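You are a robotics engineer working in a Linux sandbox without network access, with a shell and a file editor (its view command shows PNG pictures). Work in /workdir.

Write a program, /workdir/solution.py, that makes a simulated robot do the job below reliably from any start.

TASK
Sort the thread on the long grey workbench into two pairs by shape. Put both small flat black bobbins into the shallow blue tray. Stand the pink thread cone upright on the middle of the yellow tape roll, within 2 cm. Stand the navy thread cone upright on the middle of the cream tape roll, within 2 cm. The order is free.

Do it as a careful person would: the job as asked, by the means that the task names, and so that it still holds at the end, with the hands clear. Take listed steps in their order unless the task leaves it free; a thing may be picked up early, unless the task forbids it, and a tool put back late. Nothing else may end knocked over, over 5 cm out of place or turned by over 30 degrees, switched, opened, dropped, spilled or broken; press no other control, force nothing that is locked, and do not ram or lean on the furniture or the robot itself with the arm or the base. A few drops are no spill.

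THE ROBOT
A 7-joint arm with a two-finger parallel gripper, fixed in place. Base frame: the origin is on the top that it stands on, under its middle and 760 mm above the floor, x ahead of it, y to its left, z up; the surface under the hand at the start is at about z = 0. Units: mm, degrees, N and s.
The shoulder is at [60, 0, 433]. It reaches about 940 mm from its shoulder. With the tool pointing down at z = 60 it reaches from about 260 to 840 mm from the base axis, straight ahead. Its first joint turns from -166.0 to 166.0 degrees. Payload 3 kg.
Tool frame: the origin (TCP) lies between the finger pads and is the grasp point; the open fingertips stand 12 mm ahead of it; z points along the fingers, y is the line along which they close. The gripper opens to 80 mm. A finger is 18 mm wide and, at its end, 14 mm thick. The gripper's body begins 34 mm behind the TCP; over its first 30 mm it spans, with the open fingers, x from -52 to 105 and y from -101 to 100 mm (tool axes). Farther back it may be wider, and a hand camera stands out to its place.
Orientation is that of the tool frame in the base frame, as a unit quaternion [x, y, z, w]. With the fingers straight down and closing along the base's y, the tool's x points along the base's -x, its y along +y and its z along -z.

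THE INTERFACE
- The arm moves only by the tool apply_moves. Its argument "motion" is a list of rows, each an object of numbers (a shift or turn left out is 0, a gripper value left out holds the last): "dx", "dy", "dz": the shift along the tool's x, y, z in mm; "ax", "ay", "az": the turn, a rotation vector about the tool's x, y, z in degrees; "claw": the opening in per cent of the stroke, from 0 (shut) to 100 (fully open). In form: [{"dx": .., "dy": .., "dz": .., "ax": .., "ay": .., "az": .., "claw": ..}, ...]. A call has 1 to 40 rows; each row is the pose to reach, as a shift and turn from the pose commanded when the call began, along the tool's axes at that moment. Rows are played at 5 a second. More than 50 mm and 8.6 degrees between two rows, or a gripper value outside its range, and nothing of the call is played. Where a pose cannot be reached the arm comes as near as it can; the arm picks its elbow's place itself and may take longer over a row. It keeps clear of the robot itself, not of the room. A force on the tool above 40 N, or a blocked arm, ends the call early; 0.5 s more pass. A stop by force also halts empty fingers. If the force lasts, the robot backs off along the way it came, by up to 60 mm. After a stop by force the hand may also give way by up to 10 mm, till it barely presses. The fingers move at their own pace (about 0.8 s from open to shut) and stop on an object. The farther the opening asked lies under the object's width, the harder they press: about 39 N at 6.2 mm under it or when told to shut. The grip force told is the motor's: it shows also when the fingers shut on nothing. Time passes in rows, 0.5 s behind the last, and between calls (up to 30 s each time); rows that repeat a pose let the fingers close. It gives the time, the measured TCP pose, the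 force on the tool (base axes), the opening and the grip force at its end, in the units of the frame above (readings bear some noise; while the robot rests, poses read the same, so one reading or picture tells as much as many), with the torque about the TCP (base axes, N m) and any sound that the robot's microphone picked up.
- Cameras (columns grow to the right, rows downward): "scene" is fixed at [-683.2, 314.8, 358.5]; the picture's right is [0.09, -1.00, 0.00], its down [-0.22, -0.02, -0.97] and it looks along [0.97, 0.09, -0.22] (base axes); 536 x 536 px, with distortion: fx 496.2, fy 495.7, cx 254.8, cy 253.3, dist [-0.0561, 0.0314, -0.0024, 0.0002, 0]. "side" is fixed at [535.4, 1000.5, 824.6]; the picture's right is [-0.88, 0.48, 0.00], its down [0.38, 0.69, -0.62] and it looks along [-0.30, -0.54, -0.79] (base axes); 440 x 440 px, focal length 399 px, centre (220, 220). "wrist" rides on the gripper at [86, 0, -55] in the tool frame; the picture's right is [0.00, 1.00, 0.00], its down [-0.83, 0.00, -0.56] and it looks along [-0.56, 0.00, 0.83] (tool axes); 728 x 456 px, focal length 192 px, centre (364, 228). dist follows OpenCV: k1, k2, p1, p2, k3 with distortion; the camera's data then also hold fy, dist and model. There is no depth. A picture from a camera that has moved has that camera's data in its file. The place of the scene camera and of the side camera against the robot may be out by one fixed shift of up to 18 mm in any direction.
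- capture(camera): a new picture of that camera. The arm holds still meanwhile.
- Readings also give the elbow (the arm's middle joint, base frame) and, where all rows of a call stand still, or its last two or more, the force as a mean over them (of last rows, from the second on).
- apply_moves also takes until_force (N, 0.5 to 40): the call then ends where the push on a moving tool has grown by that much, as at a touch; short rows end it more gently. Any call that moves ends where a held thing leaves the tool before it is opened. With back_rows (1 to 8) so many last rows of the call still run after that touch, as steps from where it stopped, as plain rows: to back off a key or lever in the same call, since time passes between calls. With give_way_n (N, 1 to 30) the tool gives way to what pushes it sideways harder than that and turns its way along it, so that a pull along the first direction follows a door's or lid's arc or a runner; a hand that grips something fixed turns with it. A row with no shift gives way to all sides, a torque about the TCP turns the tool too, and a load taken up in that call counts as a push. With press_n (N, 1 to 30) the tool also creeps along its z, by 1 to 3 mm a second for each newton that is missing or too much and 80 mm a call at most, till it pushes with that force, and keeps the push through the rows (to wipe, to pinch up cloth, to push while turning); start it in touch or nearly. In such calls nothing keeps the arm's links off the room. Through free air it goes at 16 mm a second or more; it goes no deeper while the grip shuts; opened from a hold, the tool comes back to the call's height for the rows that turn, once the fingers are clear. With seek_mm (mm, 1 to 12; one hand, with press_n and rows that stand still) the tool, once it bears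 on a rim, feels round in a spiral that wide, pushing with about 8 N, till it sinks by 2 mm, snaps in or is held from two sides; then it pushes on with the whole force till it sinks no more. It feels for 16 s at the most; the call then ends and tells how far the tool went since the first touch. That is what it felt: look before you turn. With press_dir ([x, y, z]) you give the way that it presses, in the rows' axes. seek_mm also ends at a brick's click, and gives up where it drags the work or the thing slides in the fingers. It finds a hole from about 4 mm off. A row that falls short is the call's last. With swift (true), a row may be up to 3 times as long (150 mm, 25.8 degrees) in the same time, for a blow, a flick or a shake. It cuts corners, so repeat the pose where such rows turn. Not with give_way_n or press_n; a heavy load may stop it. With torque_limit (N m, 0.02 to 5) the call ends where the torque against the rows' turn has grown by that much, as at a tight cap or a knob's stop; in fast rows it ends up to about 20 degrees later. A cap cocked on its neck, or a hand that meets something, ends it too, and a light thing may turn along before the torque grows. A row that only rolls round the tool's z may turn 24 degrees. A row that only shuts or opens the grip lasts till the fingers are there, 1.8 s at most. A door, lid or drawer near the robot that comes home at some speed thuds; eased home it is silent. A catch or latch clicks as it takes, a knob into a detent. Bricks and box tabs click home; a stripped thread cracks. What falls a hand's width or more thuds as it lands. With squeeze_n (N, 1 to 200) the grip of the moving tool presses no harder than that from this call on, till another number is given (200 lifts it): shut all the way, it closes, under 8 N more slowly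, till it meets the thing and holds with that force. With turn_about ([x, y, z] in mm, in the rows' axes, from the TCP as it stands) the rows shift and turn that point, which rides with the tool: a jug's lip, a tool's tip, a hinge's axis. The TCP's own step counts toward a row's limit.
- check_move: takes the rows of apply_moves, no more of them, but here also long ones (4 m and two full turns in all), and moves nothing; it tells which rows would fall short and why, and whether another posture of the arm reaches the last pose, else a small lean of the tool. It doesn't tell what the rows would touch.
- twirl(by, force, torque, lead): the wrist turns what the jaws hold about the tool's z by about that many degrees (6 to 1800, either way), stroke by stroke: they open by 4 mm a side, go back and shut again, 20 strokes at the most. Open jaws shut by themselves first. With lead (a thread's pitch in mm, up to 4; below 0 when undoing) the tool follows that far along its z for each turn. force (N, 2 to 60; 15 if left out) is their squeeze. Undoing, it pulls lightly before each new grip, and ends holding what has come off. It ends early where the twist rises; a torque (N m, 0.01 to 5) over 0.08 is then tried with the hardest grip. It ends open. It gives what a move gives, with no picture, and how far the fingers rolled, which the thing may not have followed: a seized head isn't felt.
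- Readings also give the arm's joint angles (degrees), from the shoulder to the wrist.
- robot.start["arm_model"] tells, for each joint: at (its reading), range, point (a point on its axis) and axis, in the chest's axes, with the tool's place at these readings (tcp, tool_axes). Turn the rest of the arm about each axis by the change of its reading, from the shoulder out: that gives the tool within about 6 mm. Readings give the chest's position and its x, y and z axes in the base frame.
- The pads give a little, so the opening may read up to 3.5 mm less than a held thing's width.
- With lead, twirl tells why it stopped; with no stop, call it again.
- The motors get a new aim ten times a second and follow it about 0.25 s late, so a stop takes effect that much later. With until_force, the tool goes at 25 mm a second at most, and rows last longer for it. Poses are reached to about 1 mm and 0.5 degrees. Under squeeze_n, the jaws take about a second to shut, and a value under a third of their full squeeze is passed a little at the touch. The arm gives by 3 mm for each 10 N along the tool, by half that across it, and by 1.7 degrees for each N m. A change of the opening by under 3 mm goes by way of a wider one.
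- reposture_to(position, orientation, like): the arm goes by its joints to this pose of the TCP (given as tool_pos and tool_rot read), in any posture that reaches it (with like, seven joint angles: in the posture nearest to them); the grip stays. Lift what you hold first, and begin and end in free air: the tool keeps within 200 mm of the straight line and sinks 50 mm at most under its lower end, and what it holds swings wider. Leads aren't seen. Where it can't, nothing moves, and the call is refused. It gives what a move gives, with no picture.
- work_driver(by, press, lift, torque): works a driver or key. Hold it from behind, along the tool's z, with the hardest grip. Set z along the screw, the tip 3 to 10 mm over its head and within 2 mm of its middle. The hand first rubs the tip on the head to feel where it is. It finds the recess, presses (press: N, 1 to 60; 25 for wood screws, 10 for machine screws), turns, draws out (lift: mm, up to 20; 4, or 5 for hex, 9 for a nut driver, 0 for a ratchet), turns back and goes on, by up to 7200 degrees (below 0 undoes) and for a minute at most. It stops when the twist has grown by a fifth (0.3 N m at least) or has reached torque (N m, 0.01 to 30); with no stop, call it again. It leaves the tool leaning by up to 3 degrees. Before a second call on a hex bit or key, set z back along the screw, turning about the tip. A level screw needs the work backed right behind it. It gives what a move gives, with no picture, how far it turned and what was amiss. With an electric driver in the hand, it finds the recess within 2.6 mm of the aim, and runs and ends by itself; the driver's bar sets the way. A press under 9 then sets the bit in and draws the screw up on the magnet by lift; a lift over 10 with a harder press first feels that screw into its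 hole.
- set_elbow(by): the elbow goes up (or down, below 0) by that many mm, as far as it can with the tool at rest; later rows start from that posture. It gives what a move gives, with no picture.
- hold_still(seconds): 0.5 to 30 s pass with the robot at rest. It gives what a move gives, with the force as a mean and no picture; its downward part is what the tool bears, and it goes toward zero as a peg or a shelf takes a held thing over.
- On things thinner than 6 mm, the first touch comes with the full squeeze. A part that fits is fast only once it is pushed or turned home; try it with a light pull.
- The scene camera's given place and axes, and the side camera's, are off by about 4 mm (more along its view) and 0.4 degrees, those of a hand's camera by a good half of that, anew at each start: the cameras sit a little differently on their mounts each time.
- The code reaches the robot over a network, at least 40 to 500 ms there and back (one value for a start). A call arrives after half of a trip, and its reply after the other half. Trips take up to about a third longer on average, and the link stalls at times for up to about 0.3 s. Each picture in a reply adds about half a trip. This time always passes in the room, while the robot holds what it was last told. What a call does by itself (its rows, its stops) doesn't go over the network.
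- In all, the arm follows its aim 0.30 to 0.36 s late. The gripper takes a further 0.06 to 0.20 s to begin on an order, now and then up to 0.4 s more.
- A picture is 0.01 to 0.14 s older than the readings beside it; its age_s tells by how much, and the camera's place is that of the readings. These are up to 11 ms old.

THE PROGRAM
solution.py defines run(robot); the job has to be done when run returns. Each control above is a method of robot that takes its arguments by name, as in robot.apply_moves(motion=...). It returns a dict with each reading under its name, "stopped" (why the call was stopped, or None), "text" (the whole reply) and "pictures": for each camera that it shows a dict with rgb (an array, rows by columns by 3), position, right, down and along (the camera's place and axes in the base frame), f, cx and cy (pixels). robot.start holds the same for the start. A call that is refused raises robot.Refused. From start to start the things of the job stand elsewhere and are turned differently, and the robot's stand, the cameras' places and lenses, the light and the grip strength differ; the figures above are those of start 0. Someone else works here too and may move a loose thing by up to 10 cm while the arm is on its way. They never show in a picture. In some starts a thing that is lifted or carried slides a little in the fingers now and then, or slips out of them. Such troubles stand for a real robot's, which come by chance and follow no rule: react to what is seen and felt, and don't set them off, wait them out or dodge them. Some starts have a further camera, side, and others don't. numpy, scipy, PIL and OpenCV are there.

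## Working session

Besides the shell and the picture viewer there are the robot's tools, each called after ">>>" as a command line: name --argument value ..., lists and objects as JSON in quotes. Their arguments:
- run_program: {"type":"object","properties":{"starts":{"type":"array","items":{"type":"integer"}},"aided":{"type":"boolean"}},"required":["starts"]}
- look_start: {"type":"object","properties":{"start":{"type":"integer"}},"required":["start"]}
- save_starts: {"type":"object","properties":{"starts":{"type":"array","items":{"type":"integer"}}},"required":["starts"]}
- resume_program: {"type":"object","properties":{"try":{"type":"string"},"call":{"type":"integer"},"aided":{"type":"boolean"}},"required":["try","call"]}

Start 0 reads:
t: 0.0
tool_pos: [-94.2, 322.3, 291.7]
tool_rot: [0.0, 1.0, 0.0, 0.0]
wrist_force: [0.6, -0.5, -0.3]
wrist_torque: [-0.01, 0.0, 0.0]
finger_gap: 80.1
grip_force: 0.0
joint angles: [50.3, -48.7, 71.6, 158.0, 56.8, 58.5, 75.0]
elbow: [-141.4, -118.2, 659.9]
chest position: [0.2, 0.1, 433.0]
chest axes: [[1.0, -0.0002, 0.0], [0.0002, 1.0, 0.0], [0.0, 0.0, 1.0]]
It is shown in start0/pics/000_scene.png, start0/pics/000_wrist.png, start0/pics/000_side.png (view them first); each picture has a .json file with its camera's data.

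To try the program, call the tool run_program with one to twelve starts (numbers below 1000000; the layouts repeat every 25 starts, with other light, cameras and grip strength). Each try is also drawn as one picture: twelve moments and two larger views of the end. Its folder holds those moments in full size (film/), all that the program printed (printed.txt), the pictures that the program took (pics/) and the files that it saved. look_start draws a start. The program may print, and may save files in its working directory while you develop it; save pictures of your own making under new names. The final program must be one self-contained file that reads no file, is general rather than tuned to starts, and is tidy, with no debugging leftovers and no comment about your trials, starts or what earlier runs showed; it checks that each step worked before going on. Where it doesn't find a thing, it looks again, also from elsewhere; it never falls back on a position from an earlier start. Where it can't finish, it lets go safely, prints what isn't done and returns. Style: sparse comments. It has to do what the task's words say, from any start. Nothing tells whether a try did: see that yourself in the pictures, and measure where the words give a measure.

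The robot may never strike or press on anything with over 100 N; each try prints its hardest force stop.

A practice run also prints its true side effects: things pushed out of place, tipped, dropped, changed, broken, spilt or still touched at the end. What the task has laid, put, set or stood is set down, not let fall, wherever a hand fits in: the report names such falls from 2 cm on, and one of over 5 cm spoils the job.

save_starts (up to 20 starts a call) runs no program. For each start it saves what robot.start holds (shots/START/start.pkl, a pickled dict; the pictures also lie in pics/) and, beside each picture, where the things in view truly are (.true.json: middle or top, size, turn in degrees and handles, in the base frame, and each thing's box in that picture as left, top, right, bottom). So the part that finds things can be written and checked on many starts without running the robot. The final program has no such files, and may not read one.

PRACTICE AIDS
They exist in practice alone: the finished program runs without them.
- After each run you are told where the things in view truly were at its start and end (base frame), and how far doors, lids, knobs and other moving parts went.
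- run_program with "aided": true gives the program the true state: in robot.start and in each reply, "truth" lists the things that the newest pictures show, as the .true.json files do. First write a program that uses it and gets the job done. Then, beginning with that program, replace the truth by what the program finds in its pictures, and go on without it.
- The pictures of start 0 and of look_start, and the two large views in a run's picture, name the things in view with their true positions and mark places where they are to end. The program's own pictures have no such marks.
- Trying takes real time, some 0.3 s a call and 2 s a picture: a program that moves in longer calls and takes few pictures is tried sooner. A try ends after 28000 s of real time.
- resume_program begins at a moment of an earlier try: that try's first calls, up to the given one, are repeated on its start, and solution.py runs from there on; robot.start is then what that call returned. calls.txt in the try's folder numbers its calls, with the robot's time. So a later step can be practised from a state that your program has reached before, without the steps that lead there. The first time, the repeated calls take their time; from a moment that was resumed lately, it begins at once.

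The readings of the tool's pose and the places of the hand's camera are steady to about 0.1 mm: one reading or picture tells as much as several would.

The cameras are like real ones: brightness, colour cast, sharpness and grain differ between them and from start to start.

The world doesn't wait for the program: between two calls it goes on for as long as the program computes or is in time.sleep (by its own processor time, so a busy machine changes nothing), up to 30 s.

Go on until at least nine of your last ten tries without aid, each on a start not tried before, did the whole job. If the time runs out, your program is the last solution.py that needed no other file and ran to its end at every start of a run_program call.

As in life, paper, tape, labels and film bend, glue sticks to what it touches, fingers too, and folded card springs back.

```bash
cd /workdir; ls -laR . | head -50; for f in start0/pics/*.json; do echo $f; cat $f; echo; done; nproc; python3 -c "import cv2, scipy, numpy; print(cv2.__version__, scipy.__version__, numpy.__version__)"
```

```text
.:
total 16
drwxr-xr-x  4 agent agent 4096 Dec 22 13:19 .
drwxr-xr-x 22 root  root  4096 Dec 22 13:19 ..
drwxr-xr-x  2 agent agent 4096 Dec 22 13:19 pics
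drwxr-xr-x  3 agent agent 4096 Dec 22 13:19 start0

./pics:
total 8
drwxr-xr-x 2 agent agent 4096 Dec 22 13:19 .
drwxr-xr-x 4 agent agent 4096 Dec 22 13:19 ..

./start0:
total 12
drwxr-xr-x 3 agent agent 4096 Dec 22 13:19 .
drwxr-xr-x 4 agent agent 4096 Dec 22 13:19 ..
drwxr-xr-x 2 agent agent 4096 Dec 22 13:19 pics

./start0/pics:
total 940
drwxr-xr-x 2 agent agent   4096 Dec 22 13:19 .
drwxr-xr-x 3 agent agent   4096 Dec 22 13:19 ..
-rw-r--r-- 1 agent agent    274 Jan  1  1970 000_scene.json
-rw-r--r-- 1 agent agent 305635 Jan  1  1970 000_scene.png
-rw-r--r-- 1 agent agent    196 Jan  1  1970 000_side.json
-rw-r--r-- 1 agent agent 265844 Jan  1  1970 000_side.png
-rw-r--r-- 1 agent agent    193 Jan  1  1970 000_wrist.json
-rw-r--r-- 1 agent agent 368328 Jan  1  1970 000_wrist.png
start0/pics/000_scene.json
{"position": [-683.2, 314.8, 358.5], "right": [0.0876, -0.9962, 0.0], "down": [-0.2225, -0.0196, -0.9747], "along": [0.971, 0.0854, -0.2233], "f": 496.2, "cx": 254.8, "cy": 253.3, "fy": 495.7, "dist": [-0.0561, 0.0314, -0.0024, 0.0002, 0], "model": "radial", "age_s": 0.127}
start0/pics/000_side.json
{"position": [535.4, 1000.5, 824.6], "right": [-0.8781, 0.4785, 0.0], "down": [0.3766, 0.6912, -0.6168], "along": [-0.2951, -0.5416, -0.7871], "f": 398.8, "cx": 220.0, "cy": 220.0, "age_s": 0.096}
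start0/pics/000_wrist.json
{"position": [-179.4, 322.0, 346.1], "right": [0.0009, 1.0, 0.0004], "down": [0.8276, -0.001, 0.5614], "along": [0.5614, -0.0002, -0.8276], "f": 191.6, "cx": 364.0, "cy": 228.0, "age_s": 0.032}
2
4.12.0 1.16.1 2.3.5
```

View /workdir/start0/pics/000_scene.png

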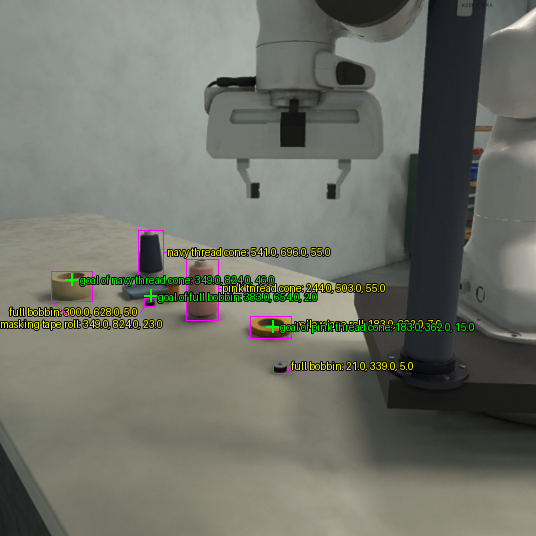

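View /workdir/start0/pics/000_wrist.png

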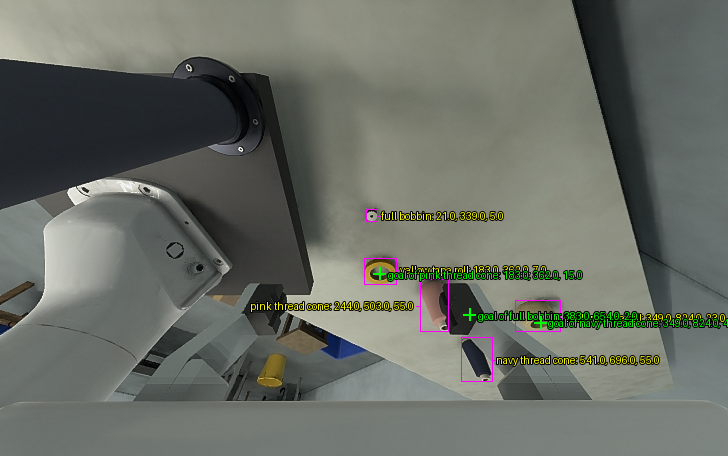

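View /workdir/start0/pics/000_side.png

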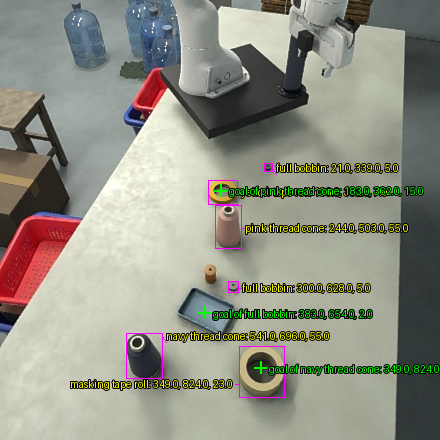

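>>> save_starts --starts '[0,1,2,3,4,5,6,7,8,9,10,11,12,13,14]'

```text
shots/0: start.pkl, pics/000_scene.true.json, pics/000_wrist.true.json, pics/000_side.true.json
shots/1: start.pkl, pics/000_scene.true.json, pics/000_wrist.true.json, pics/000_side.true.json
shots/2: start.pkl, pics/000_scene.true.json, pics/000_wrist.true.json, pics/000_side.true.json
shots/3: start.pkl, pics/000_scene.true.json, pics/000_wrist.true.json, pics/000_side.true.json
shots/4: start.pkl, pics/000_scene.true.json, pics/000_wrist.true.json, pics/000_side.true.json
shots/5: start.pkl, pics/000_scene.true.json, pics/000_wrist.true.json, pics/000_side.true.json
shots/6: start.pkl, pics/000_scene.true.json, pics/000_wrist.true.json, pics/000_side.true.json
shots/7: start.pkl, pics/000_scene.true.json, pics/000_wrist.true.json, pics/000_side.true.json
shots/8: start.pkl, pics/000_scene.true.json, pics/000_wrist.true.json, pics/000_side.true.json
shots/9: start.pkl, pics/000_scene.true.json, pics/000_wrist.true.json, pics/000_side.true.json
shots/10: start.pkl, pics/000_scene.true.json, pics/000_wrist.true.json, pics/000_side.true.json
shots/11: start.pkl, pics/000_scene.true.json, pics/000_wrist.true.json, pics/000_side.true.json
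shots/12: start.pkl, pics/000_scene.true.json, pics/000_wrist.true.json, pics/000_side.true.json
shots/13: start.pkl, pics/000_scene.true.json, pics/000_wrist.true.json, pics/000_side.true.json
shots/14: start.pkl, pics/000_scene.true.json, pics/000_wrist.true.json, pics/000_side.true.json
```

```bash
cd /workdir; ls shots/1 shots/1/pics; cat shots/0/pics/000_side.true.json; echo; python3 -c "
import pickle
s=pickle.load(open('shots/0/start.pkl','rb'))
for k,v in s.items():
    if k=='pictures':
        for c,p in v.items(): print(c,{a:(b if a!='rgb' else b.shape) for a,b in p.items()})
    else: print(k,v)
"
```

```text
shots/1:
pics
start.pkl

shots/1/pics:
000_scene.json
000_scene.png
000_scene.true.json
000_side.json
000_side.png
000_side.true.json
000_wrist.json
000_wrist.png
000_wrist.true.json
{"time_s": 0.0, "things": [{"name": "full bobbin", "centre": [21.0, 339.0, 5.0], "size": [22.0, 22.0, 10.0], "yaw": 129.0, "tilt": 0, "foot_top_z": [0.0, 10.0], "box": [264, 163, 272, 171]}, {"name": "bobbin tray", "top": [383.0, 654.0, 2.0], "size": [96.0, 60.0], "yaw": 125.0}, {"name": "full bobbin", "centre": [300.0, 628.0, 5.0], "size": [22.0, 22.0, 10.0], "yaw": 0.0, "tilt": 0, "foot_top_z": [0.0, 10.0], "box": [228, 281, 238, 292]}, {"name": "pink thread cone", "centre": [244.0, 503.0, 55.0], "size": [62.0, 62.0, 109.0], "yaw": -88.0, "tilt": 0, "foot_top_z": [0.0, 109.0], "box": [215, 205, 241, 248]}, {"name": "yellow tape roll", "centre": [183.0, 362.0, 7.0], "size": [78.0, 78.0, 14.0], "yaw": 4.0, "tilt": 0, "foot_top_z": [0.0, 14.0], "box": [208, 180, 237, 204]}, {"name": "navy thread cone", "centre": [541.0, 696.0, 55.0], "size": [62.0, 62.0, 109.0], "yaw": -110.0, "tilt": 0, "foot_top_z": [0.0, 109.0], "box": [126, 333, 162, 378]}, {"name": "masking tape roll",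 "centre": [349.0, 824.0, 23.0], "size": [86.0, 86.0, 45.0], "yaw": 45.0, "tilt": 0, "foot_top_z": [0.0, 45.0], "box": [239, 346, 284, 397]}]}
stopped None
text t: 0.0
tool_pos: [-94.2, 322.3, 291.7]
tool_rot: [0.0, 1.0, 0.0, 0.0]
wrist_force: [0.6, -0.5, -0.3]
wrist_torque: [-0.01, 0.0, 0.0]
finger_gap: 80.1
grip_force: 0.0
joint angles: [50.3, -48.7, 71.6, 158.0, 56.8, 58.5, 75.0]
elbow: [-141.4, -118.2, 659.9]
chest position: [0.2, 0.1, 433.0]
chest axes: [[1.0, -0.0002, 0.0], [0.0002, 1.0, 0.0], [0.0, 0.0, 1.0]]
t 0.0
tool_pos [-94.2, 322.3, 291.7]
tool_rot [0.0, 1.0, 0.0, 0.0]
wrist_force [0.6, -0.5, -0.3]
wrist_torque [-0.01, 0.0, 0.0]
finger_gap 80.1
grip_force 0.0
joint angles [50.3, -48.7, 71.6, 158.0, 56.8, 58.5, 75.0]
elbow [-141.4, -118.2, 659.9]
chest position [0.2, 0.1, 433.0]
chest axes [[1.0, -0.0002, 0.0], [0.0002, 1.0, 0.0], [0.0, 0.0, 1.0]]
scene {'position': array([-683.2,  314.8,  358.5]), 'right': array([ 0.0876, -0.9962,  0.    ]), 'down': array([-0.2225, -0.0196, -0.9747]), 'along': array([ 0.971 ,  0.0854, -0.2233]), 'f': 496.2, 'cx': 254.8, 'cy': 253.3, 'fy': 495.7, 'dist': array([-0.0561,  0.0314, -0.0024,  0.0002,  0.    ]), 'model': 'radial', 'age_s': 0.127, 'rgb': (536, 536, 3)}
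wrist {'position': array([-179.4,  322. ,  346.1]), 'right': array([9.e-04, 1.e+00, 4.e-04]), 'down': array([ 0.8276, -0.001 ,  0.5614]), 'along': array([ 5.614e-01, -2.000e-04, -8.276e-01]), 'f': 191.6, 'cx': 364.0, 'cy': 228.0, 'age_s': 0.032, 'rgb': (456, 728, 3)}
side {'position': array([ 535.4, 1000.5,  824.6]), 'right': array([-0.8781,  0.4785,  0.    ]), 'down': array([ 0.3766,  0.6912, -0.6168]), 'along': array([-0.2951, -0.5416, -0.7871]), 'f': 398.8, 'cx': 220.0, 'cy': 220.0, 'age_s': 0.096, 'rgb': (440, 440, 3)}
arm_model {'at': [50.33, -48.68, 71.63, 157.95, 56.76, 58.45, 75.03], 'range': [[-164.0, 164.0], [-99.0, 99.0], [-164.0, 164.0], [6.0, 174.0], [-164.0, 164.0], [-33.0, 179.0], [-209.0, 119.0]], 'point': [[60.0, 0.0, 0.0], [60.0, 0.0, 0.0], [-91.5, -182.7, 208.7], [-140.8, -119.5, 228.2], [-116.8, 237.4, 65.9], [-116.8, 237.4, 65.9], [-94.1, 322.4, -41.1]], 'axis': [[0.0, 0.0, 1.0], [-0.7697, 0.6384, 0.0], [-0.4794, -0.578, 0.6603], [-0.6427, -0.2811, -0.7127], [0.22, 0.8233, -0.5232], [-0.9661, 0.2583, 0.0002], [-0.0002, 0.0001, -1.0]], 'slides': [False, False, False, False, False, False, False], 'tcp': [-94.2, 322.4, -141.1], 'tool_axes': [[-1.0, 0.0, 0.0002], [0.0, 1.0, 0.0001], [-0.0002, 0.0001, -1.0]]}
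```

```bash
cd /workdir; python3 -c "
import pickle,json,glob,numpy as np,cv2
for i in range(15):
    s=pickle.load(open(f'shots/{i}/start.pkl','rb'))
    print(i,s['tool_pos'],s['tool_rot'],s['joint angles'],s['chest position'],{c:(p['rgb'].shape,p['f'],np.round(p['position']).tolist(),p.get('dist') is not None) for c,p in s['pictures'].items()})
    T={}
    for f in glob.glob(f'shots/{i}/pics/*.true.json'):
        for t in json.load(open(f))['things']:
            c=t.get('centre',t.get('top')); T[(t['name'],tuple(c))]=t
    for k,t in sorted(T.items()): print('    ',k,t['size'],t['yaw'],'r=%.0f a=%.0f'%(np.hypot(*k[1][:2]),np.degrees(np.arctan2(k[1][1],k[1][0]))))
for cam in ['side','scene','wrist']:
    ims=[]
    for i in range(15):
        s=pickle.load(open(f'shots/{i}/start.pkl','rb'))
        im=s['pictures'][cam]['rgb'][:,:,::-1] if cam in s['pictures'] else np.zeros((10,10,3),np.uint8)
        ims.append(cv2.resize(im,(400,400) if cam!='wrist' else (640,400)))
    n=5 if cam!='wrist' else 3
    cv2.imwrite(f'pics/all_{cam}.png',np.vstack([np.hstack(ims[k:k+n]) for k in range(0,15,n)]))
"
```

```text
0 [-94.2, 322.3, 291.7] [0.0, 1.0, 0.0, 0.0] [50.3, -48.7, 71.6, 158.0, 56.8, 58.5, 75.0] [0.2, 0.1, 433.0] {'scene': ((536, 536, 3), 496.2, [-683.0, 315.0, 358.0], True), 'wrist': ((456, 728, 3), 191.6, [-179.0, 322.0, 346.0], False), 'side': ((440, 440, 3), 398.8, [535.0, 1000.0, 825.0], False)}
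     ('bobbin tray', (383.0, 654.0, 2.0)) [96.0, 60.0] 125.0 r=758 a=60
     ('full bobbin', (21.0, 339.0, 5.0)) [22.0, 22.0, 10.0] 129.0 r=340 a=86
     ('full bobbin', (300.0, 628.0, 5.0)) [22.0, 22.0, 10.0] 0.0 r=696 a=64
     ('masking tape roll', (349.0, 824.0, 23.0)) [86.0, 86.0, 45.0] 45.0 r=895 a=67
     ('navy thread cone', (541.0, 696.0, 55.0)) [62.0, 62.0, 109.0] -110.0 r=882 a=52
     ('pink thread cone', (244.0, 503.0, 55.0)) [62.0, 62.0, 109.0] -88.0 r=559 a=64
     ('yellow tape roll', (183.0, 362.0, 7.0)) [78.0, 78.0, 14.0] 4.0 r=406 a=63
1 [498.0, 255.8, 263.8] [0.0, 1.0, 0.0, 0.0] [30.1, 8.3, 0.2, 135.8, 0.0, 35.8, 30.3] [0.1, 0.1, 433.0] {'scene': ((536, 536, 3), 450.4, [134.0, 1061.0, 503.0], True), 'wrist': ((456, 728, 3), 191.6, [412.0, 256.0, 318.0], False), 'side': ((440, 440, 3), 370.7, [-295.0, 550.0, 618.0], False)}
     ('bobbin tray', (414.0, 551.0, 2.0)) [96.0, 60.0] 43.0 r=689 a=53
     ('bobbin tray', (414.0, 551.0, 8.0)) [110.0, 75.0, 16.0] 43.0 r=689 a=53
     ('full bobbin', (379.0, 110.0, 5.0)) [22.0, 22.0, 10.0] -82.0 r=395 a=16
     ('full bobbin', (571.0, 361.0, 5.0)) [22.0, 22.0, 10.0] 99.0 r=676 a=32
     ('masking tape roll', (667.0, 428.0, 23.0)) [86.0, 86.0, 45.0] -99.0 r=793 a=33
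     ('navy thread cone', (632.0, 609.0, 55.0)) [62.0, 62.0, 109.0] 3.0 r=878 a=44
     ('pink thread cone', (588.0, 250.0, 55.0)) [62.0, 62.0, 109.0] -89.0 r=639 a=23
     ('thread spool', (464.0, 322.0, 22.0)) [28.0, 28.0, 43.0] 45.0 r=565 a=35
     ('yellow tape roll', (281.0, 397.0, 7.0)) [78.0, 78.0, 14.0] 47.0 r=486 a=55
2 [512.8, 112.4, 367.0] [0.0, 1.0, 0.0, 0.0] [11.0, -9.1, 2.9, 139.1, 0.6, 49.9, 13.5] [0.1, 0.1, 432.9] {'scene': ((536, 536, 3), 524.6, [654.0, -636.0, 377.0], True), 'wrist': ((456, 728, 3), 191.6, [428.0, 112.0, 421.0], False), 'side': ((440, 440, 3), 364.7, [72.0, 903.0, 858.0], False)}
     ('bobbin tray', (432.0, 422.0, 2.0)) [96.0, 60.0] 31.0 r=604 a=44
     ('full bobbin', (325.0, 35.0, 5.0)) [22.0, 22.0, 10.0] 39.0 r=327 a=6
     ('full bobbin', (556.0, 446.0, 5.0)) [22.0, 22.0, 10.0] 75.0 r=713 a=39
     ('masking tape roll', (610.0, 688.0, 23.0)) [86.0, 86.0, 45.0] 121.0 r=919 a=48
     ('navy thread cone', (649.0, 369.0, 55.0)) [62.0, 62.0, 109.0] -100.0 r=747 a=30
     ('pink thread cone', (526.0, 223.0, 55.0)) [62.0, 62.0, 109.0] 173.0 r=571 a=23
     ('thread spool', (520.0, 379.0, 22.0)) [28.0, 28.0, 43.0] 45.0 r=643 a=36
     ('yellow tape roll', (307.0, 187.0, 7.0)) [78.0, 78.0, 14.0] 6.0 r=359 a=31
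3 [454.5, 105.8, 309.4] [0.0, 1.0, 0.0, 0.0] [12.6, -12.6, 2.5, 152.9, 0.9, 39.6, 14.4] [-0.1, 0.0, 432.8] {'scene': ((536, 536, 3), 706.6, [-589.0, 926.0, 617.0], True), 'wrist': ((456, 728, 3), 191.6, [370.0, 106.0, 364.0], False), 'side': ((440, 440, 3), 604.4, [1587.0, -25.0, 852.0], False)}
     ('bobbin tray', (507.0, 236.0, 2.0)) [96.0, 60.0] -3.0 r=559 a=25
     ('bobbin tray', (507.0, 236.0, 8.0)) [110.0, 75.0, 16.0] -3.0 r=559 a=25
     ('full bobbin', (321.0, -11.0, 5.0)) [22.0, 22.0, 10.0] 9.0 r=321 a=-2
     ('full bobbin', (483.0, 171.0, 5.0)) [22.0, 22.0, 10.0] 96.0 r=512 a=19
     ('masking tape roll', (665.0, 274.0, 23.0)) [86.0, 86.0, 45.0] -166.0 r=719 a=22
     ('navy thread cone', (929.0, 6.0, 55.0)) [62.0, 62.0, 109.0] -124.0 r=929 a=0
     ('pink thread cone', (621.0, 58.0, 55.0)) [62.0, 62.0, 109.0] 107.0 r=624 a=5
     ('thread spool', (524.0, 100.0, 22.0)) [28.0, 28.0, 43.0] 0.0 r=533 a=11
     ('yellow tape roll', (111.0, 299.0, 7.0)) [78.0, 78.0, 14.0] -48.0 r=319 a=70
4 [458.3, -159.2, 337.8] [0.0, 1.0, 0.0, 0.0] [11.9, -15.0, -34.1, 147.5, -11.7, 45.6, -13.0] [0.1, 0.0, 433.1] {'scene': ((536, 536, 3), 601.8, [1266.0, -479.0, 340.0], True), 'wrist': ((456, 728, 3), 191.6, [373.0, -159.0, 392.0], False), 'side': ((440, 440, 3), 403.5, [1078.0, 130.0, 830.0], False)}
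     ('bobbin tray', (555.0, -22.0, 2.0)) [96.0, 60.0] 163.0 r=555 a=-2
     ('bobbin tray', (555.0, -22.0, 8.0)) [110.0, 75.0, 16.0] 163.0 r=555 a=-2
     ('full bobbin', (269.0, -147.0, 5.0)) [22.0, 22.0, 10.0] -86.0 r=307 a=-29
     ('full bobbin', (598.0, -100.0, 5.0)) [22.0, 22.0, 10.0] 16.0 r=606 a=-9
     ('masking tape roll', (797.0, -190.0, 23.0)) [86.0, 86.0, 45.0] -33.0 r=819 a=-13
     ('navy thread cone', (899.0, -29.0, 55.0)) [62.0, 62.0, 109.0] -5.0 r=899 a=-2
     ('pink thread cone', (621.0, -257.0, 55.0)) [62.0, 62.0, 109.0] 132.0 r=672 a=-22
     ('thread spool', (550.0, -194.0, 22.0)) [28.0, 28.0, 43.0] 0.0 r=583 a=-19
     ('yellow tape roll', (358.0, 117.0, 7.0)) [78.0, 78.0, 14.0] -90.0 r=377 a=18
5 [421.3, 240.6, 357.6] [0.0, 1.0, 0.0, 0.0] [31.9, -13.8, 1.8, 145.6, 0.6, 48.1, 33.3] [0.1, 0.0, 433.1] {'scene': ((536, 536, 3), 450.4, [636.0, -428.0, 440.0], True), 'wrist': ((456, 728, 3), 191.6, [336.0, 241.0, 412.0], False), 'side': ((440, 440, 3), 547.9, [-157.0, 1122.0, 968.0], False)}
     ('bobbin tray', (515.0, 680.0, 2.0)) [96.0, 60.0] -53.0 r=853 a=53
     ('full bobbin', (306.0, 234.0, 5.0)) [22.0, 22.0, 10.0] -83.0 r=385 a=37
     ('full bobbin', (753.0, 477.0, 5.0)) [22.0, 22.0, 10.0] 67.0 r=891 a=32
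     ('masking tape roll', (697.0, 563.0, 23.0)) [86.0, 86.0, 45.0] 123.0 r=896 a=39
     ('navy thread cone', (618.0, 496.0, 55.0)) [62.0, 62.0, 109.0] -121.0 r=792 a=39
     ('pink thread cone', (485.0, 370.0, 55.0)) [62.0, 62.0, 109.0] 101.0 r=610 a=37
     ('thread spool', (541.0, 470.0, 22.0)) [28.0, 28.0, 43.0] 45.0 r=717 a=41
     ('yellow tape roll', (412.0, 289.0, 7.0)) [78.0, 78.0, 14.0] 145.0 r=503 a=35
6 [499.1, 253.3, 296.7] [0.0, 1.0, 0.0, 0.0] [29.9, 4.4, 0.1, 135.0, 0.0, 40.6, 30.0] [0.0, 0.0, 432.9] {'scene': ((536, 536, 3), 458.2, [1014.0, 255.0, 439.0], True), 'wrist': ((456, 728, 3), 191.6, [413.0, 254.0, 351.0], False), 'side': ((440, 440, 3), 425.7, [60.0, 994.0, 802.0], False)}
     ('bobbin tray', (397.0, 500.0, 2.0)) [96.0, 60.0] -90.0 r=638 a=52
     ('bobbin tray', (397.0, 500.0, 8.0)) [110.0, 75.0, 16.0] -90.0 r=638 a=52
     ('full bobbin', (131.0, 724.0, 5.0)) [22.0, 22.0, 10.0] 64.0 r=736 a=80
     ('full bobbin', (268.0, 216.0, 5.0)) [22.0, 22.0, 10.0] 1.0 r=344 a=39
     ('masking tape roll', (407.0, 320.0, 23.0)) [86.0, 86.0, 45.0] -90.0 r=518 a=38
     ('navy thread cone', (146.0, 308.0, 55.0)) [62.0, 62.0, 109.0] -161.0 r=341 a=65
     ('pink thread cone', (300.0, 797.0, 55.0)) [62.0, 62.0, 109.0] -142.0 r=852 a=69
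     ('thread spool', (247.0, 500.0, 22.0)) [28.0, 28.0, 43.0] -90.0 r=558 a=64
     ('yellow tape roll', (281.0, 638.0, 7.0)) [78.0, 78.0, 14.0] 153.0 r=697 a=66
7 [537.7, -61.4, 364.7] [0.0, 1.0, 0.0, 0.0] [17.1, -7.0, -24.2, 136.5, -3.7, 50.0, -4.6] [0.0, 0.0, 433.1] {'scene': ((536, 536, 3), 480.4, [174.0, 1085.0, 541.0], True), 'wrist': ((456, 728, 3), 191.6, [452.0, -62.0, 419.0], False), 'side': ((440, 440, 3), 584.3, [448.0, 1210.0, 1061.0], False)}
     ('bobbin tray', (469.0, 190.0, 2.0)) [96.0, 60.0] 144.0 r=506 a=22
     ('bobbin tray', (469.0, 190.0, 8.0)) [110.0, 75.0, 16.0] 144.0 r=506 a=22
     ('full bobbin', (251.0, 400.0, 5.0)) [22.0, 22.0, 10.0] 57.0 r=472 a=58
     ('full bobbin', (681.0, 412.0, 5.0)) [22.0, 22.0, 10.0] 157.0 r=796 a=31
     ('masking tape roll', (552.0, 655.0, 23.0)) [86.0, 86.0, 45.0] -30.0 r=857 a=50
     ('navy thread cone', (592.0, 282.0, 55.0)) [62.0, 62.0, 109.0] 89.0 r=656 a=25
     ('pink thread cone', (339.0, 103.0, 55.0)) [62.0, 62.0, 109.0] -130.0 r=354 a=17
     ('yellow tape roll', (344.0, 351.0, 7.0)) [78.0, 78.0, 14.0] 131.0 r=491 a=46
8 [463.0, -167.5, 331.4] [0.0, 1.0, 0.0, 0.0] [18.5, -13.9, -41.6, 146.5, -13.1, 44.8, -12.9] [-0.1, 0.0, 432.8] {'scene': ((536, 536, 3), 570.0, [1264.0, -176.0, 486.0], True), 'wrist': ((456, 728, 3), 191.6, [377.0, -168.0, 386.0], False), 'side': ((440, 440, 3), 467.7, [527.0, 693.0, 778.0], False)}
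     ('bobbin tray', (399.0, -54.0, 2.0)) [96.0, 60.0] -139.0 r=403 a=-8
     ('bobbin tray', (399.0, -54.0, 8.0)) [110.0, 75.0, 16.0] -139.0 r=403 a=-8
     ('full bobbin', (280.0, 206.0, 5.0)) [22.0, 22.0, 10.0] -82.0 r=348 a=36
     ('full bobbin', (580.0, 20.0, 5.0)) [22.0, 22.0, 10.0] 116.0 r=580 a=2
     ('masking tape roll', (494.0, 82.0, 23.0)) [86.0, 86.0, 45.0] -63.0 r=501 a=9
     ('navy thread cone', (249.0, 296.0, 55.0)) [62.0, 62.0, 109.0] 91.0 r=387 a=50
     ('pink thread cone', (785.0, 138.0, 55.0)) [62.0, 62.0, 109.0] 40.0 r=797 a=10
     ('yellow tape roll', (826.0, -85.0, 7.0)) [78.0, 78.0, 14.0] -6.0 r=830 a=-6
9 [378.6, 285.9, 363.9] [0.0, 1.0, 0.0, 0.0] [39.9, -15.4, 2.0, 146.2, 0.7, 49.2, 41.3] [0.1, -0.1, 432.9] {'scene': ((536, 536, 3), 581.0, [180.0, 909.0, 464.0], True), 'wrist': ((456, 728, 3), 191.6, [292.0, 286.0, 418.0], False), 'side': ((440, 440, 3), 447.8, [676.0, -209.0, 796.0], False)}
     ('bobbin tray', (734.0, 185.0, 2.0)) [96.0, 60.0] -135.0 r=757 a=14
     ('full bobbin', (520.0, 272.0, 5.0)) [22.0, 22.0, 10.0] 77.0 r=587 a=28
     ('full bobbin', (600.0, 324.0, 5.0)) [22.0, 22.0, 10.0] -89.0 r=682 a=28
     ('masking tape roll', (566.0, 153.0, 23.0)) [86.0, 86.0, 45.0] -109.0 r=586 a=15
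     ('navy thread cone', (431.0, 203.0, 55.0)) [62.0, 62.0, 109.0] -161.0 r=476 a=25
     ('pink thread cone', (551.0, 484.0, 55.0)) [62.0, 62.0, 109.0] -121.0 r=733 a=41
     ('thread spool', (628.0, 291.0, 22.0)) [28.0, 28.0, 43.0] -135.0 r=692 a=25
     ('yellow tape roll', (759.0, 427.0, 7.0)) [78.0, 78.0, 14.0] 139.0 r=871 a=29
10 [104.0, 380.4, 316.3] [0.0, 1.0, 0.0, 0.0] [77.5, -18.1, 6.3, 157.0, 3.0, 41.1, 81.2] [0.0, 0.0, 433.3] {'scene': ((536, 536, 3), 458.0, [435.0, 406.0, 1120.0], True), 'wrist': ((456, 728, 3), 191.6, [18.0, 380.0, 371.0], False), 'side': ((440, 440, 3), 540.0, [962.0, 994.0, 1102.0], False)}
     ('bobbin tray', (461.0, 184.0, 2.0)) [96.0, 60.0] 84.0 r=496 a=22
     ('full bobbin', (338.0, 426.0, 5.0)) [22.0, 22.0, 10.0] -146.0 r=544 a=52
     ('full bobbin', (460.0, 588.0, 5.0)) [22.0, 22.0, 10.0] 69.0 r=747 a=52
     ('masking tape roll', (366.0, 9.0, 23.0)) [86.0, 86.0, 45.0] -27.0 r=366 a=1
     ('navy thread cone', (274.0, 117.0, 55.0)) [62.0, 62.0, 109.0] -101.0 r=298 a=23
     ('pink thread cone', (675.0, 594.0, 55.0)) [62.0, 62.0, 109.0] -21.0 r=899 a=41
     ('yellow tape roll', (735.0, 486.0, 7.0)) [78.0, 78.0, 14.0] 137.0 r=881 a=33
11 [475.9, 94.3, 306.0] [0.0, 1.0, 0.0, 0.0] [10.4, -9.1, 2.4, 149.8, 0.6, 39.3, 12.4] [-0.0, -0.1, 432.9] {'scene': ((536, 536, 3), 706.6, [-700.0, -795.0, 493.0], True), 'wrist': ((456, 728, 3), 191.6, [389.0, 94.0, 360.0], False), 'side': ((440, 440, 3), 376.5, [740.0, -783.0, 810.0], False)}
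     ('bobbin tray', (500.0, -408.0, 2.0)) [96.0, 60.0] 180.0 r=645 a=-39
     ('full bobbin', (445.0, -222.0, 5.0)) [22.0, 22.0, 10.0] -148.0 r=497 a=-27
     ('full bobbin', (554.0, -145.0, 5.0)) [22.0, 22.0, 10.0] 79.0 r=573 a=-15
     ('masking tape roll', (143.0, -300.0, 23.0)) [86.0, 86.0, 45.0] -114.0 r=332 a=-65
     ('navy thread cone', (421.0, -123.0, 55.0)) [62.0, 62.0, 109.0] -173.0 r=439 a=-16
     ('pink thread cone', (767.0, -181.0, 55.0)) [62.0, 62.0, 109.0] -12.0 r=788 a=-13
     ('yellow tape roll', (812.0, -286.0, 7.0)) [78.0, 78.0, 14.0] 79.0 r=861 a=-19
12 [472.8, 18.4, 340.8] [0.0, 1.0, 0.0, 0.0] [2.0, -15.6, 0.6, 150.4, 0.2, 45.2, 2.4] [0.1, 0.0, 432.8] {'scene': ((536, 536, 3), 442.3, [53.0, 905.0, 498.0], True), 'wrist': ((456, 728, 3), 191.6, [387.0, 19.0, 395.0], False), 'side': ((440, 440, 3), 490.1, [1102.0, 437.0, 789.0], False)}
     ('bobbin tray', (476.0, 269.0, 2.0)) [96.0, 60.0] 35.0 r=547 a=29
     ('bobbin tray', (476.0, 269.0, 8.0)) [110.0, 75.0, 16.0] 35.0 r=547 a=29
     ('full bobbin', (239.0, 294.0, 5.0)) [22.0, 22.0, 10.0] 138.0 r=379 a=51
     ('full bobbin', (439.0, 9.0, 5.0)) [22.0, 22.0, 10.0] 19.0 r=439 a=1
     ('masking tape roll', (747.0, 263.0, 23.0)) [86.0, 86.0, 45.0] 161.0 r=792 a=19
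     ('navy thread cone', (906.0, 59.0, 55.0)) [62.0, 62.0, 109.0] 13.0 r=908 a=4
     ('pink thread cone', (325.0, 266.0, 55.0)) [62.0, 62.0, 109.0] 40.0 r=420 a=39
     ('thread spool', (501.0, 100.0, 22.0)) [28.0, 28.0, 43.0] 0.0 r=511 a=11
     ('yellow tape roll', (262.0, 124.0, 7.0)) [78.0, 78.0, 14.0] -104.0 r=290 a=25
13 [125.5, -384.1, 364.7] [0.0, 1.0, 0.0, 0.0] [-79.8, -22.6, -0.6, 152.8, -0.3, 49.8, -80.2] [0.0, -0.0, 432.9] {'scene': ((536, 536, 3), 518.4, [1256.0, -386.0, 536.0], True), 'wrist': ((456, 728, 3), 191.6, [40.0, -384.0, 419.0], False), 'side': ((440, 440, 3), 448.6, [674.0, -1047.0, 698.0], False)}
     ('bobbin tray', (535.0, -196.0, 2.0)) [96.0, 60.0] -35.0 r=570 a=-20
     ('full bobbin', (127.0, -226.0, 5.0)) [22.0, 22.0, 10.0] -10.0 r=259 a=-61
     ('full bobbin', (447.0, -598.0, 5.0)) [22.0, 22.0, 10.0] 76.0 r=747 a=-53
     ('masking tape roll', (752.0, -471.0, 23.0)) [86.0, 86.0, 45.0] 71.0 r=887 a=-32
     ('navy thread cone', (603.0, -649.0, 55.0)) [62.0, 62.0, 109.0] 125.0 r=886 a=-47
     ('pink thread cone', (221.0, -309.0, 55.0)) [62.0, 62.0, 109.0] 40.0 r=380 a=-54
     ('thread spool', (385.0, -315.0, 22.0)) [28.0, 28.0, 43.0] -45.0 r=497 a=-39
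     ('yellow tape roll', (229.0, 4.0, 7.0)) [78.0, 78.0, 14.0] 171.0 r=229 a=1
14 [472.6, 47.3, 335.1] [0.0, 1.0, 0.0, 0.0] [4.1, -14.6, 2.5, 150.4, 0.9, 44.2, 5.9] [-0.1, -0.1, 433.1] {'scene': ((536, 536, 3), 552.0, [1224.0, 54.0, 333.0], True), 'wrist': ((456, 728, 3), 191.6, [387.0, 48.0, 390.0], False), 'side': ((440, 440, 3), 432.6, [1057.0, 521.0, 665.0], False)}
     ('bobbin tray', (404.0, 272.0, 2.0)) [96.0, 60.0] -114.0 r=487 a=34
     ('bobbin tray', (404.0, 272.0, 8.0)) [110.0, 75.0, 16.0] -114.0 r=487 a=34
     ('full bobbin', (349.0, 175.0, 5.0)) [22.0, 22.0, 10.0] 74.0 r=390 a=27
     ('full bobbin', (719.0, 119.0, 5.0)) [22.0, 22.0, 10.0] 118.0 r=729 a=9
     ('masking tape roll', (680.0, 429.0, 23.0)) [86.0, 86.0, 45.0] 0.0 r=804 a=32
     ('navy thread cone', (745.0, 222.0, 55.0)) [62.0, 62.0, 109.0] -70.0 r=777 a=17
     ('pink thread cone', (333.0, 91.0, 55.0)) [62.0, 62.0, 109.0] 100.0 r=345 a=15
     ('thread spool', (500.0, 269.0, 22.0)) [28.0, 28.0, 43.0] 0.0 r=568 a=28
     ('yellow tape roll', (170.0, 289.0, 7.0)) [78.0, 78.0, 14.0] -73.0 r=335 a=60
```

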